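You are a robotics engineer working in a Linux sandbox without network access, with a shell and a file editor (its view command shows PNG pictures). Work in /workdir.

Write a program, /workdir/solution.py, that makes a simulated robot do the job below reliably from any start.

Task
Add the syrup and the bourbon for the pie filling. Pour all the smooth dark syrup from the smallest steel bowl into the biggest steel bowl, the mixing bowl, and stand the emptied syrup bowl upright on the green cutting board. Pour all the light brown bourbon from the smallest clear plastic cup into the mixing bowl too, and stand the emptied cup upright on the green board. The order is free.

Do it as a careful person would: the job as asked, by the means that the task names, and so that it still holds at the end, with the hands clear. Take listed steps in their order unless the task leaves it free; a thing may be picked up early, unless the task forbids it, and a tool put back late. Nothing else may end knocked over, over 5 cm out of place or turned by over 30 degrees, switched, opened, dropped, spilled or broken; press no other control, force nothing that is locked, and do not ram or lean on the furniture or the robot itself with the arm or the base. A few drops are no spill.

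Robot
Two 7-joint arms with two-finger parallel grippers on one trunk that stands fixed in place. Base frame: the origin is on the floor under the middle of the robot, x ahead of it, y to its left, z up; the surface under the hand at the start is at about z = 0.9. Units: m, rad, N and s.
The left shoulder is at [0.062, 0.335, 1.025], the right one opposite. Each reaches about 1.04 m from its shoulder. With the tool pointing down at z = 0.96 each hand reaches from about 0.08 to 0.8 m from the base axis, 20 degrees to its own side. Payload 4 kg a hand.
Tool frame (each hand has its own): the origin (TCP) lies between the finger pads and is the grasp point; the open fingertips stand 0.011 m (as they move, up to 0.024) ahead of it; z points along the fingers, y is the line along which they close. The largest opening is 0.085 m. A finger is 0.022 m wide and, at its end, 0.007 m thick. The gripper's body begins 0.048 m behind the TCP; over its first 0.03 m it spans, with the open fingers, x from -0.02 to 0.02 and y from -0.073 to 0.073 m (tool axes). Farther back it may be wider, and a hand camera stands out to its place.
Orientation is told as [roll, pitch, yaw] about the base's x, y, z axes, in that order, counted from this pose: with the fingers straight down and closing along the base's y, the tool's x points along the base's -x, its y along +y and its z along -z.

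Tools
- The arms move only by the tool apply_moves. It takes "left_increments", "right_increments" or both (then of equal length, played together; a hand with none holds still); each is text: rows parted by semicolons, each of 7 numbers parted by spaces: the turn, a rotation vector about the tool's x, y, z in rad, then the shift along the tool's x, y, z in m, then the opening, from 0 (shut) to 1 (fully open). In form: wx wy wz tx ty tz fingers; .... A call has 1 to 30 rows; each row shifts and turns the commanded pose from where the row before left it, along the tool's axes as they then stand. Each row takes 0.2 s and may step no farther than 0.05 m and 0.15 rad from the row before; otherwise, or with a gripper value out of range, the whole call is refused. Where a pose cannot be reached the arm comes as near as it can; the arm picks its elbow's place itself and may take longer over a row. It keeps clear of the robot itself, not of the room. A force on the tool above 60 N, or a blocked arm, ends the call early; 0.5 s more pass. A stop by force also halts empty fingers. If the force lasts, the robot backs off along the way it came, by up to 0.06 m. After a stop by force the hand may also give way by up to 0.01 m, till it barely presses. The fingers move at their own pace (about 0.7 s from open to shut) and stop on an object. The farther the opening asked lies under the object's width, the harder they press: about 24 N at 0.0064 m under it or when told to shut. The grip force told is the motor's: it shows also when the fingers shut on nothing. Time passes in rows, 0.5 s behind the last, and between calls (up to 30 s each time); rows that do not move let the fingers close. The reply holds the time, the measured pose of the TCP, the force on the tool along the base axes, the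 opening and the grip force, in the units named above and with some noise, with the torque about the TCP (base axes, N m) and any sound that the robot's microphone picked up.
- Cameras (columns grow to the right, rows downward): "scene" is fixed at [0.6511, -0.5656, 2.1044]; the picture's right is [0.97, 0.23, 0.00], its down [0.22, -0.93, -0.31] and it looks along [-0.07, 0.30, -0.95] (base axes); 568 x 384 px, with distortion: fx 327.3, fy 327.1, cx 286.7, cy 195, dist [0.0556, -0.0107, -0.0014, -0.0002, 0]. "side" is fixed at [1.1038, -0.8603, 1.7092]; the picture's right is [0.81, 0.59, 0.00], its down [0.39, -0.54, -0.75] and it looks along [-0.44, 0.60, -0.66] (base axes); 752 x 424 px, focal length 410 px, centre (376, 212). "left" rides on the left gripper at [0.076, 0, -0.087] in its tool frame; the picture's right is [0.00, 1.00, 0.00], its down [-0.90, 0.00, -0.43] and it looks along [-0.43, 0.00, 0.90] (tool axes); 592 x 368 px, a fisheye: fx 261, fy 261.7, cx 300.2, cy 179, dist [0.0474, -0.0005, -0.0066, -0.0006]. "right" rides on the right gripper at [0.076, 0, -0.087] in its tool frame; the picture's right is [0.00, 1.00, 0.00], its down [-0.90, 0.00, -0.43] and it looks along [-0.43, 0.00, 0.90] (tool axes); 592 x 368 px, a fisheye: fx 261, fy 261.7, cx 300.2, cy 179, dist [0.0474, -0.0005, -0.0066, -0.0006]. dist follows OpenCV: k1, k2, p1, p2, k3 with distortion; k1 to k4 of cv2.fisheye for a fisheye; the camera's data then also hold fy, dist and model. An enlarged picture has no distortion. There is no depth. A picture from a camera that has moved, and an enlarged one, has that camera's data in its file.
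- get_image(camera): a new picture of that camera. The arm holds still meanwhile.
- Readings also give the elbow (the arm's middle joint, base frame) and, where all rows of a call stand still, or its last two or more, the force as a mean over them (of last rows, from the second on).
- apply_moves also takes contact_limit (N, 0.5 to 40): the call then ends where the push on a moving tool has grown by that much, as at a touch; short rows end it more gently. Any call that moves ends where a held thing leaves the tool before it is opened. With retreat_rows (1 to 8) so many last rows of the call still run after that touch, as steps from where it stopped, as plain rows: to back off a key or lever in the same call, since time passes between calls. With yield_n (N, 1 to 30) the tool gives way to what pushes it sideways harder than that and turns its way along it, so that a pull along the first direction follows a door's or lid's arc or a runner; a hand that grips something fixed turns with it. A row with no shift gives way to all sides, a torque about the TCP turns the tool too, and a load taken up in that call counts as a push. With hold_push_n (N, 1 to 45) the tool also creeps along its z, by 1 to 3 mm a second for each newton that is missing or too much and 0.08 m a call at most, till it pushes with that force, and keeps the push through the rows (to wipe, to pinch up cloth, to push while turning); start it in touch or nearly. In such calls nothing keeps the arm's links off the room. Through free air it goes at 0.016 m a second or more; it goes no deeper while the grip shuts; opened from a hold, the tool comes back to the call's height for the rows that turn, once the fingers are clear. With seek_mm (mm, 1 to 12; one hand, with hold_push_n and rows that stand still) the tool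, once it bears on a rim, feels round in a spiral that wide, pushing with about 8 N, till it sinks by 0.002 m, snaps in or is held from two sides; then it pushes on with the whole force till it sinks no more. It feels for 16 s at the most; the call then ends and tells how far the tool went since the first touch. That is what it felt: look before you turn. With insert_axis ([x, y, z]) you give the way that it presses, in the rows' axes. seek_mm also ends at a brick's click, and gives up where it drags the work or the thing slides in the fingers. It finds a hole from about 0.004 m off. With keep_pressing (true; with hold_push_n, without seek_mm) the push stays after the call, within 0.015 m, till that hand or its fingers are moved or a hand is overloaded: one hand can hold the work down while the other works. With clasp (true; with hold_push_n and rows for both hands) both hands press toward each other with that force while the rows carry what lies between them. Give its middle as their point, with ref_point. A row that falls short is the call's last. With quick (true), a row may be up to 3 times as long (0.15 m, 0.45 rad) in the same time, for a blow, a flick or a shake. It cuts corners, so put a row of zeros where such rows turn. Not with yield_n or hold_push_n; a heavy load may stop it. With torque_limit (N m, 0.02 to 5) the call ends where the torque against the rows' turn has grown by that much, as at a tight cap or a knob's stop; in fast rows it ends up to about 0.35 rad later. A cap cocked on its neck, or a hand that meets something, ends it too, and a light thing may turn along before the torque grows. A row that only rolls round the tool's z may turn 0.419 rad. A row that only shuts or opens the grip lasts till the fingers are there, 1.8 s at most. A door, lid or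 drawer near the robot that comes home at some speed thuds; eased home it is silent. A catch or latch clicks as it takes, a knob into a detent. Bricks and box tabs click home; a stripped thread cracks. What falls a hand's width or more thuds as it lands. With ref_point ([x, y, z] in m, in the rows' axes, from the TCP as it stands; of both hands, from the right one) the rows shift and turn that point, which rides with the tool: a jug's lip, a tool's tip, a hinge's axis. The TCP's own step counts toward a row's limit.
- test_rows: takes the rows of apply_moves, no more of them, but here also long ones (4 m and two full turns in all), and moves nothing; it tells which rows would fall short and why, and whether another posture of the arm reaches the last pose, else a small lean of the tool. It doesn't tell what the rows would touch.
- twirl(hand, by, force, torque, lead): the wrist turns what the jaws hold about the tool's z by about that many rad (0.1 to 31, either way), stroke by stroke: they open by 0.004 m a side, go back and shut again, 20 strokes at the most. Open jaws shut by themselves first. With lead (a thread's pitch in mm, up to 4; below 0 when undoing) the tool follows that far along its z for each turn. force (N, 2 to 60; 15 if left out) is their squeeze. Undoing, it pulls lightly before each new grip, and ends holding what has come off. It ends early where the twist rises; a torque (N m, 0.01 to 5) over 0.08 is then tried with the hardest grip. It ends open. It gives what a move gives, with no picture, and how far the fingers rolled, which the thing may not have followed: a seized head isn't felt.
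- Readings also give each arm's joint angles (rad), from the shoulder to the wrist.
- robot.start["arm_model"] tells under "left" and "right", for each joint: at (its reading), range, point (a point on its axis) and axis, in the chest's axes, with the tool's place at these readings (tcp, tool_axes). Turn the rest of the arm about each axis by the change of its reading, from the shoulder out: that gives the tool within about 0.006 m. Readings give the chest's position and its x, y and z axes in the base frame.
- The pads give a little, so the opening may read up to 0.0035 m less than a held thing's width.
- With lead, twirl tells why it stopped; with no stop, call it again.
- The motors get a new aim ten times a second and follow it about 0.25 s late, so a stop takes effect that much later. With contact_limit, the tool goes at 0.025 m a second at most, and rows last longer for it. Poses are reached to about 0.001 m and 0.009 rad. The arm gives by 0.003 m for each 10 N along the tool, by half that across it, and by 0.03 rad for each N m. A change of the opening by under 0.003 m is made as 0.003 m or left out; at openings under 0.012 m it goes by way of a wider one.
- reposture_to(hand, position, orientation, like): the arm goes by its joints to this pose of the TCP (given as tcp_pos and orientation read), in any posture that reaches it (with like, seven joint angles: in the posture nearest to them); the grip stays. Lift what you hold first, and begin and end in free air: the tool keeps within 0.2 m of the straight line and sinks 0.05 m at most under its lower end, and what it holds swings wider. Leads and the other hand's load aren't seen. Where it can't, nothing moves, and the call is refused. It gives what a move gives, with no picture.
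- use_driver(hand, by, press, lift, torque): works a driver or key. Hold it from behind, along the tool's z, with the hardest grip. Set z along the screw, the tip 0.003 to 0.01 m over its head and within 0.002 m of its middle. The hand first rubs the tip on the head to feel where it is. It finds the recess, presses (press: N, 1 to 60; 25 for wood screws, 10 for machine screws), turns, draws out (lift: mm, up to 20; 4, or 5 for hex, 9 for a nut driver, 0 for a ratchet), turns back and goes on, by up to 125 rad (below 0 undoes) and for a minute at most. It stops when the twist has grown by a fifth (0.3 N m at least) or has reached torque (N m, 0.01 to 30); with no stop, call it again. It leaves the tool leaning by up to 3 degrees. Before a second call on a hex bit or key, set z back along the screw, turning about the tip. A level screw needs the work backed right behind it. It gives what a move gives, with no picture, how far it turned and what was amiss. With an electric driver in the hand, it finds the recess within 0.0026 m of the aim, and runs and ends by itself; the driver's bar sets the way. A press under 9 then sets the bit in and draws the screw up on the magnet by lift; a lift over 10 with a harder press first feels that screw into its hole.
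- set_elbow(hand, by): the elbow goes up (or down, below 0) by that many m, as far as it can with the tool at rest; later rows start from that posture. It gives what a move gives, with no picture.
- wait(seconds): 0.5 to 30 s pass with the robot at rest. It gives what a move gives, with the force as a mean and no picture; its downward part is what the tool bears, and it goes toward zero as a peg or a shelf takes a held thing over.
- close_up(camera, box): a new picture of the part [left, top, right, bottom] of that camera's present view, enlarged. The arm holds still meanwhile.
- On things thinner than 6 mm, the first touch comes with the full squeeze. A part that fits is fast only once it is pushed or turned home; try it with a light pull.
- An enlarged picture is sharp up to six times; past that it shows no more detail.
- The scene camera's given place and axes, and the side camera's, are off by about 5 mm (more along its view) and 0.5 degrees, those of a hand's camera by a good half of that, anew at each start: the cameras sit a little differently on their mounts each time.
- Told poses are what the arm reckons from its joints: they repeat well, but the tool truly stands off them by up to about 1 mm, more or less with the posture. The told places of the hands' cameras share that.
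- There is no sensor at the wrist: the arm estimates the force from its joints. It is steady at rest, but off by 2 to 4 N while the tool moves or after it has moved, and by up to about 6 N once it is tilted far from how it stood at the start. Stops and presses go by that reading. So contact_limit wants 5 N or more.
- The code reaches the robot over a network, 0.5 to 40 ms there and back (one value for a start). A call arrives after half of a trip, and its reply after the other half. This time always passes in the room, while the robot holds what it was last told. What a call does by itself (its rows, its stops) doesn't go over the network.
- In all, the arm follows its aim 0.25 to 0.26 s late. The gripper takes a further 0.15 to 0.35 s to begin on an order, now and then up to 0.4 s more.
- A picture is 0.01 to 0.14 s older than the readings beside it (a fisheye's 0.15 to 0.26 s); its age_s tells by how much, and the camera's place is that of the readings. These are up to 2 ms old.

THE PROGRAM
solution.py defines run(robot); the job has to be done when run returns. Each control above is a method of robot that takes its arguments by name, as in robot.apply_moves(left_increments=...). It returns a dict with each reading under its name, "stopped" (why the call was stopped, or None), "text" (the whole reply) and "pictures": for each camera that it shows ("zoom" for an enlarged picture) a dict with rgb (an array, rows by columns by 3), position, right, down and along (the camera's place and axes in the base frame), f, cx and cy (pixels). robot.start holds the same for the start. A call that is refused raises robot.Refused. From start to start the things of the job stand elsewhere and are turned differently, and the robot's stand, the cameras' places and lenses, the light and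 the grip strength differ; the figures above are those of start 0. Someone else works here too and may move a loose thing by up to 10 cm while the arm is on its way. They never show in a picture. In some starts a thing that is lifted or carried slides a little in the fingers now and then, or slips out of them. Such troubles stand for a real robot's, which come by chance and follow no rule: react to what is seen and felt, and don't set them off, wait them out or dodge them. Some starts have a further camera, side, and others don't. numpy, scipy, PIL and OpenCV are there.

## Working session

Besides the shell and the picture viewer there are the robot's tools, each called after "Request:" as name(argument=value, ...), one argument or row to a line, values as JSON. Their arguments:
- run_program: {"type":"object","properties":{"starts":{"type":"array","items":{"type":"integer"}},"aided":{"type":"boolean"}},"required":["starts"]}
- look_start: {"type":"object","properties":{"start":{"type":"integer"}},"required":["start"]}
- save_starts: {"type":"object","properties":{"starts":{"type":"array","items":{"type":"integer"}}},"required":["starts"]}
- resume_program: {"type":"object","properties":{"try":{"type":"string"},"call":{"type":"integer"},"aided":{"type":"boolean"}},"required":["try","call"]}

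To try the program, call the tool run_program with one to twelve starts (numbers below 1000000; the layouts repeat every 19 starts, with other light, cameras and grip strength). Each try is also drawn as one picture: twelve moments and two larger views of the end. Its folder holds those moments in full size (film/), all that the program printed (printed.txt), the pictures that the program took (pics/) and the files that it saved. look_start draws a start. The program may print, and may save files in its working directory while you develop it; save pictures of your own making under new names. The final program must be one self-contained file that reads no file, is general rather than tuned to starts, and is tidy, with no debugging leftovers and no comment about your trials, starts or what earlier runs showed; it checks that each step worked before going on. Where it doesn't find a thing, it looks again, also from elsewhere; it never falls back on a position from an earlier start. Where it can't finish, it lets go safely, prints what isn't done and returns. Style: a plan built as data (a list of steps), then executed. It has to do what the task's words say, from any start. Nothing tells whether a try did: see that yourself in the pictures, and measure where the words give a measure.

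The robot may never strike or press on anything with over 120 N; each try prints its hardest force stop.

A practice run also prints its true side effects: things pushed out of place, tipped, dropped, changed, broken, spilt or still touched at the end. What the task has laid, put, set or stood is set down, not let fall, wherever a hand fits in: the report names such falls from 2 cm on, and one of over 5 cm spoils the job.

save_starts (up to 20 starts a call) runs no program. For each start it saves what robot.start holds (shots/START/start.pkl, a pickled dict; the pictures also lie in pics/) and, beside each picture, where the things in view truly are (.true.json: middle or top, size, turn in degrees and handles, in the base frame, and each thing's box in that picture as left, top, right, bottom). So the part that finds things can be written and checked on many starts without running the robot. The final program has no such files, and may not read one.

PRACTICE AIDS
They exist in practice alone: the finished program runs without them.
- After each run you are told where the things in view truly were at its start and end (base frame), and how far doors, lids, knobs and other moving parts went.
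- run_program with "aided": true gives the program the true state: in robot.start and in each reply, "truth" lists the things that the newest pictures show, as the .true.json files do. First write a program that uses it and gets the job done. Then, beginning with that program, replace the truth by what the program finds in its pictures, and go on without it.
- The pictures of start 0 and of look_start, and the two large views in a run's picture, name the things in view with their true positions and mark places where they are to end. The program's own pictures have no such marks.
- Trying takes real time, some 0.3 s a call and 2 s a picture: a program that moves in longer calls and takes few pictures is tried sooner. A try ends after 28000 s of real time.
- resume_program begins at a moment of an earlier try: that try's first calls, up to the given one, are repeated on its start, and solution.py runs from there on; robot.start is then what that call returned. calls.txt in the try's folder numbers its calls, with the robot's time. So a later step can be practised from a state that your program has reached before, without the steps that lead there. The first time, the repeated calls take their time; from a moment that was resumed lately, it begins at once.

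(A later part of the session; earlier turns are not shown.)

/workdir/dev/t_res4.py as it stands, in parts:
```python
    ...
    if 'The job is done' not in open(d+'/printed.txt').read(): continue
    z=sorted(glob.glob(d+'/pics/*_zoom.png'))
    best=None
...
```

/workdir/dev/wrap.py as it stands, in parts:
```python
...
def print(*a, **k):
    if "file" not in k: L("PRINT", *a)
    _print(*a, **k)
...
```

Request:
resume_program(
  try="040_start5021",
  call=42,
  aided=true,
)

```text
start 5021: the program ran to its end; ended at 160 s after 8 calls; force stops 0; side effects: syrup bowl tipped; syrup bowl is still touched; picture: runs/041_start5021/film.png
truly, at the start (base frame, m): syrup bowl middle [0.846, 0.273, 0.924], turned -83.0 degrees; mixing bowl middle [0.525, -0.198, 0.969], turned 90.0 degrees; green cutting board top [0.467, -0.364, 0.914], turned 90.0 degrees; portion cup middle [0.916, -0.227, 0.923], turned -36.0 degrees; chocolate chip bowl middle [0.438, 0.404, 0.929], turned 90.0 degrees; side towel middle [0.275, 0.351, 0.919], its own corners [[0.189, 0.233, 0.932], [0.227, 0.248, 0.925], [0.308, 0.246, 0.932], [0.302, 0.241, 0.927]], 15% lying open; pecan bowl middle [0.52, 0.245, 0.926], turned 90.0 degrees; egg yolk middle [0.397, 0.041, 0.909]; egg bowl middle [0.408, 0.02, 0.929], turned 90.0 degrees; egg yolk middle [0.432, 0.02, 0.909]; sugar cup middle [0.56, 0.052, 0.938], turned 90.0 degrees; egg yolk middle [0.396, 0.0, 0.909]; butter cup middle [0.663, 0.113, 0.938], turned 90.0 degrees; cutting board middle [0.467, -0.364, 0.908], turned 92.0 degrees; non-slip mat middle [0.514, -0.335, 0.901], turned 91.0 degrees; balloon whisk middle [0.479, -0.483, 0.942], turned -2.0 degrees
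truly, at the end (base frame, m): syrup bowl middle [0.514, -0.203, 1.115], turned -35.0 degrees; mixing bowl middle [0.525, -0.198, 0.969], turned 90.0 degrees; portion cup middle [0.916, -0.227, 0.923], turned -36.0 degrees; non-slip mat middle [0.514, -0.335, 0.901], turned 91.0 degrees; sugar cup middle [0.56, 0.052, 0.938], turned 90.0 degrees; cutting board middle [0.467, -0.364, 0.908], turned 92.0 degrees; egg bowl middle [0.408, 0.02, 0.929], turned 90.0 degrees; egg yolk middle [0.432, 0.02, 0.909]; egg yolk middle [0.396, 0.0, 0.909]; egg yolk middle [0.397, 0.041, 0.909]; butter cup middle [0.663, 0.113, 0.938], turned 90.0 degrees; balloon whisk middle [0.479, -0.483, 0.942], turned -2.0 degrees; rubber spatula middle [0.472, -0.599, 0.92], turned 2.0 degrees; pastry shell middle [0.517, -0.887, 0.927], turned 90.0 degrees; tart dish middle [0.517, -0.887, 0.922], turned 90.0 degrees; sheet pan middle [0.517, -0.905, 0.913], turned 87.0 degrees
```

```bash
cd /workdir && cp dev/final_v5.py solution.py && cmp solution.py /tmp/solution_v5.py && echo restored; d=$(ls -d runs/* | tail -1); echo $d; ls $d/pics | tail -12; python - "$d" <<'E'
import sys,glob,cv2,numpy as np
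z=sorted(glob.glob(sys.argv[1]+'/pics/*_zoom.png'))[-4:]
ims=[cv2.imread(f) for f in z]; print(ims[0].shape)
for im,t in zip(ims,('+1 s','+11 s','+42 s','+72 s')): cv2.putText(im,t,(5,25),0,0.8,(0,255,255),2)
cv2.imwrite('/tmp/hold.png',np.vstack([np.hstack(ims[:2]),np.hstack(ims[2:])]))
E
```

```text
restored
runs/041_start5021
054_zoom.json
054_zoom.png
057_zoom.json
057_zoom.png
060_zoom.json
060_zoom.png
063_zoom.json
063_zoom.png
(592, 592, 3)
```

View /tmp/hold.png

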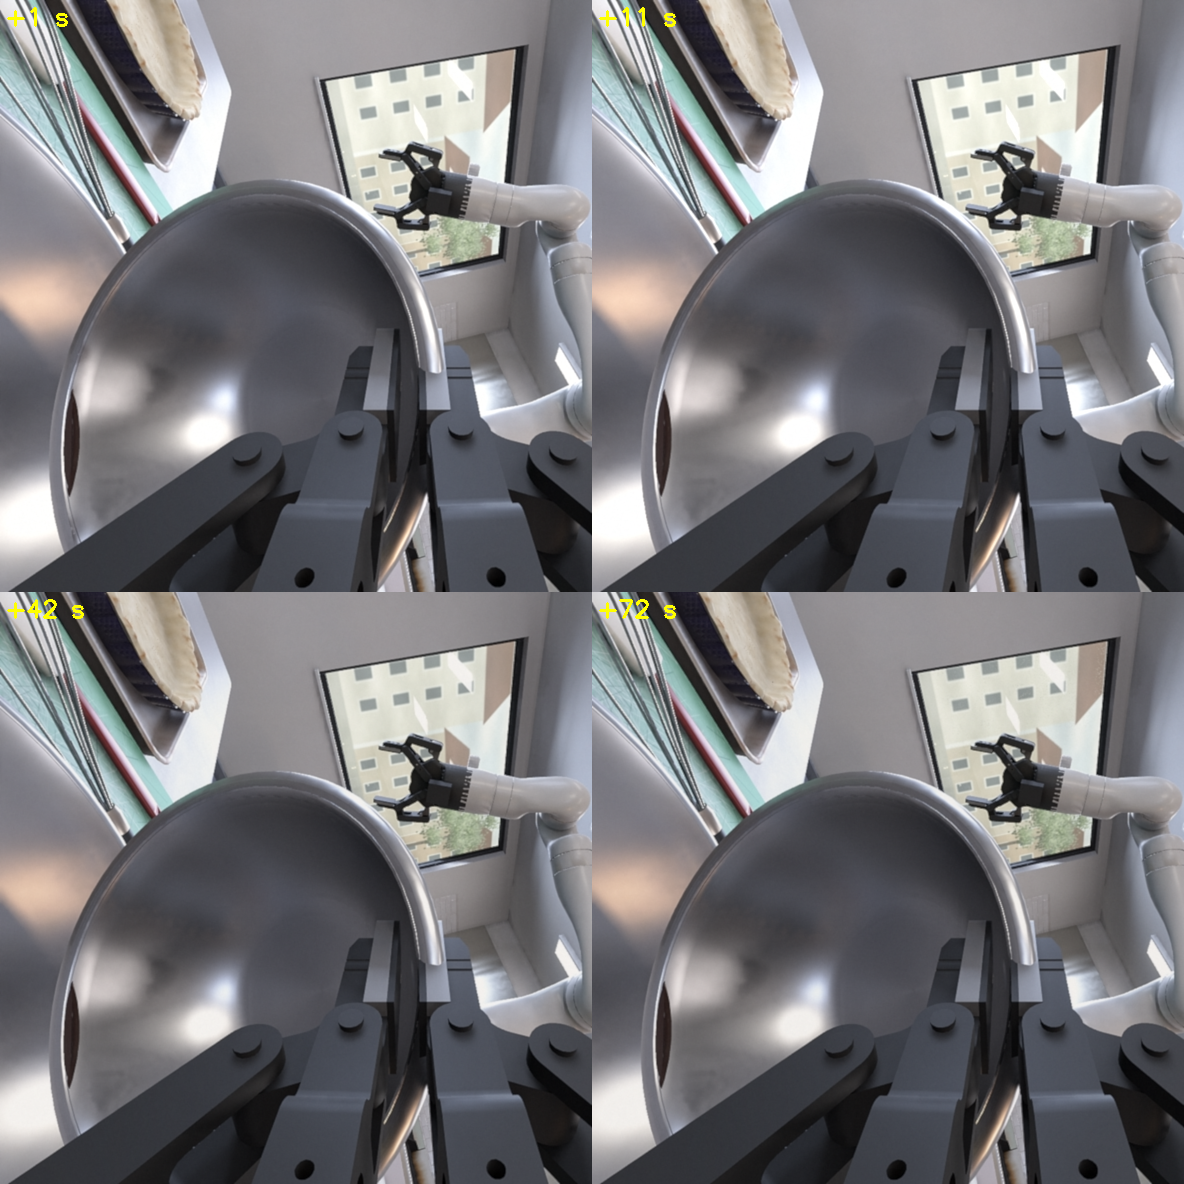

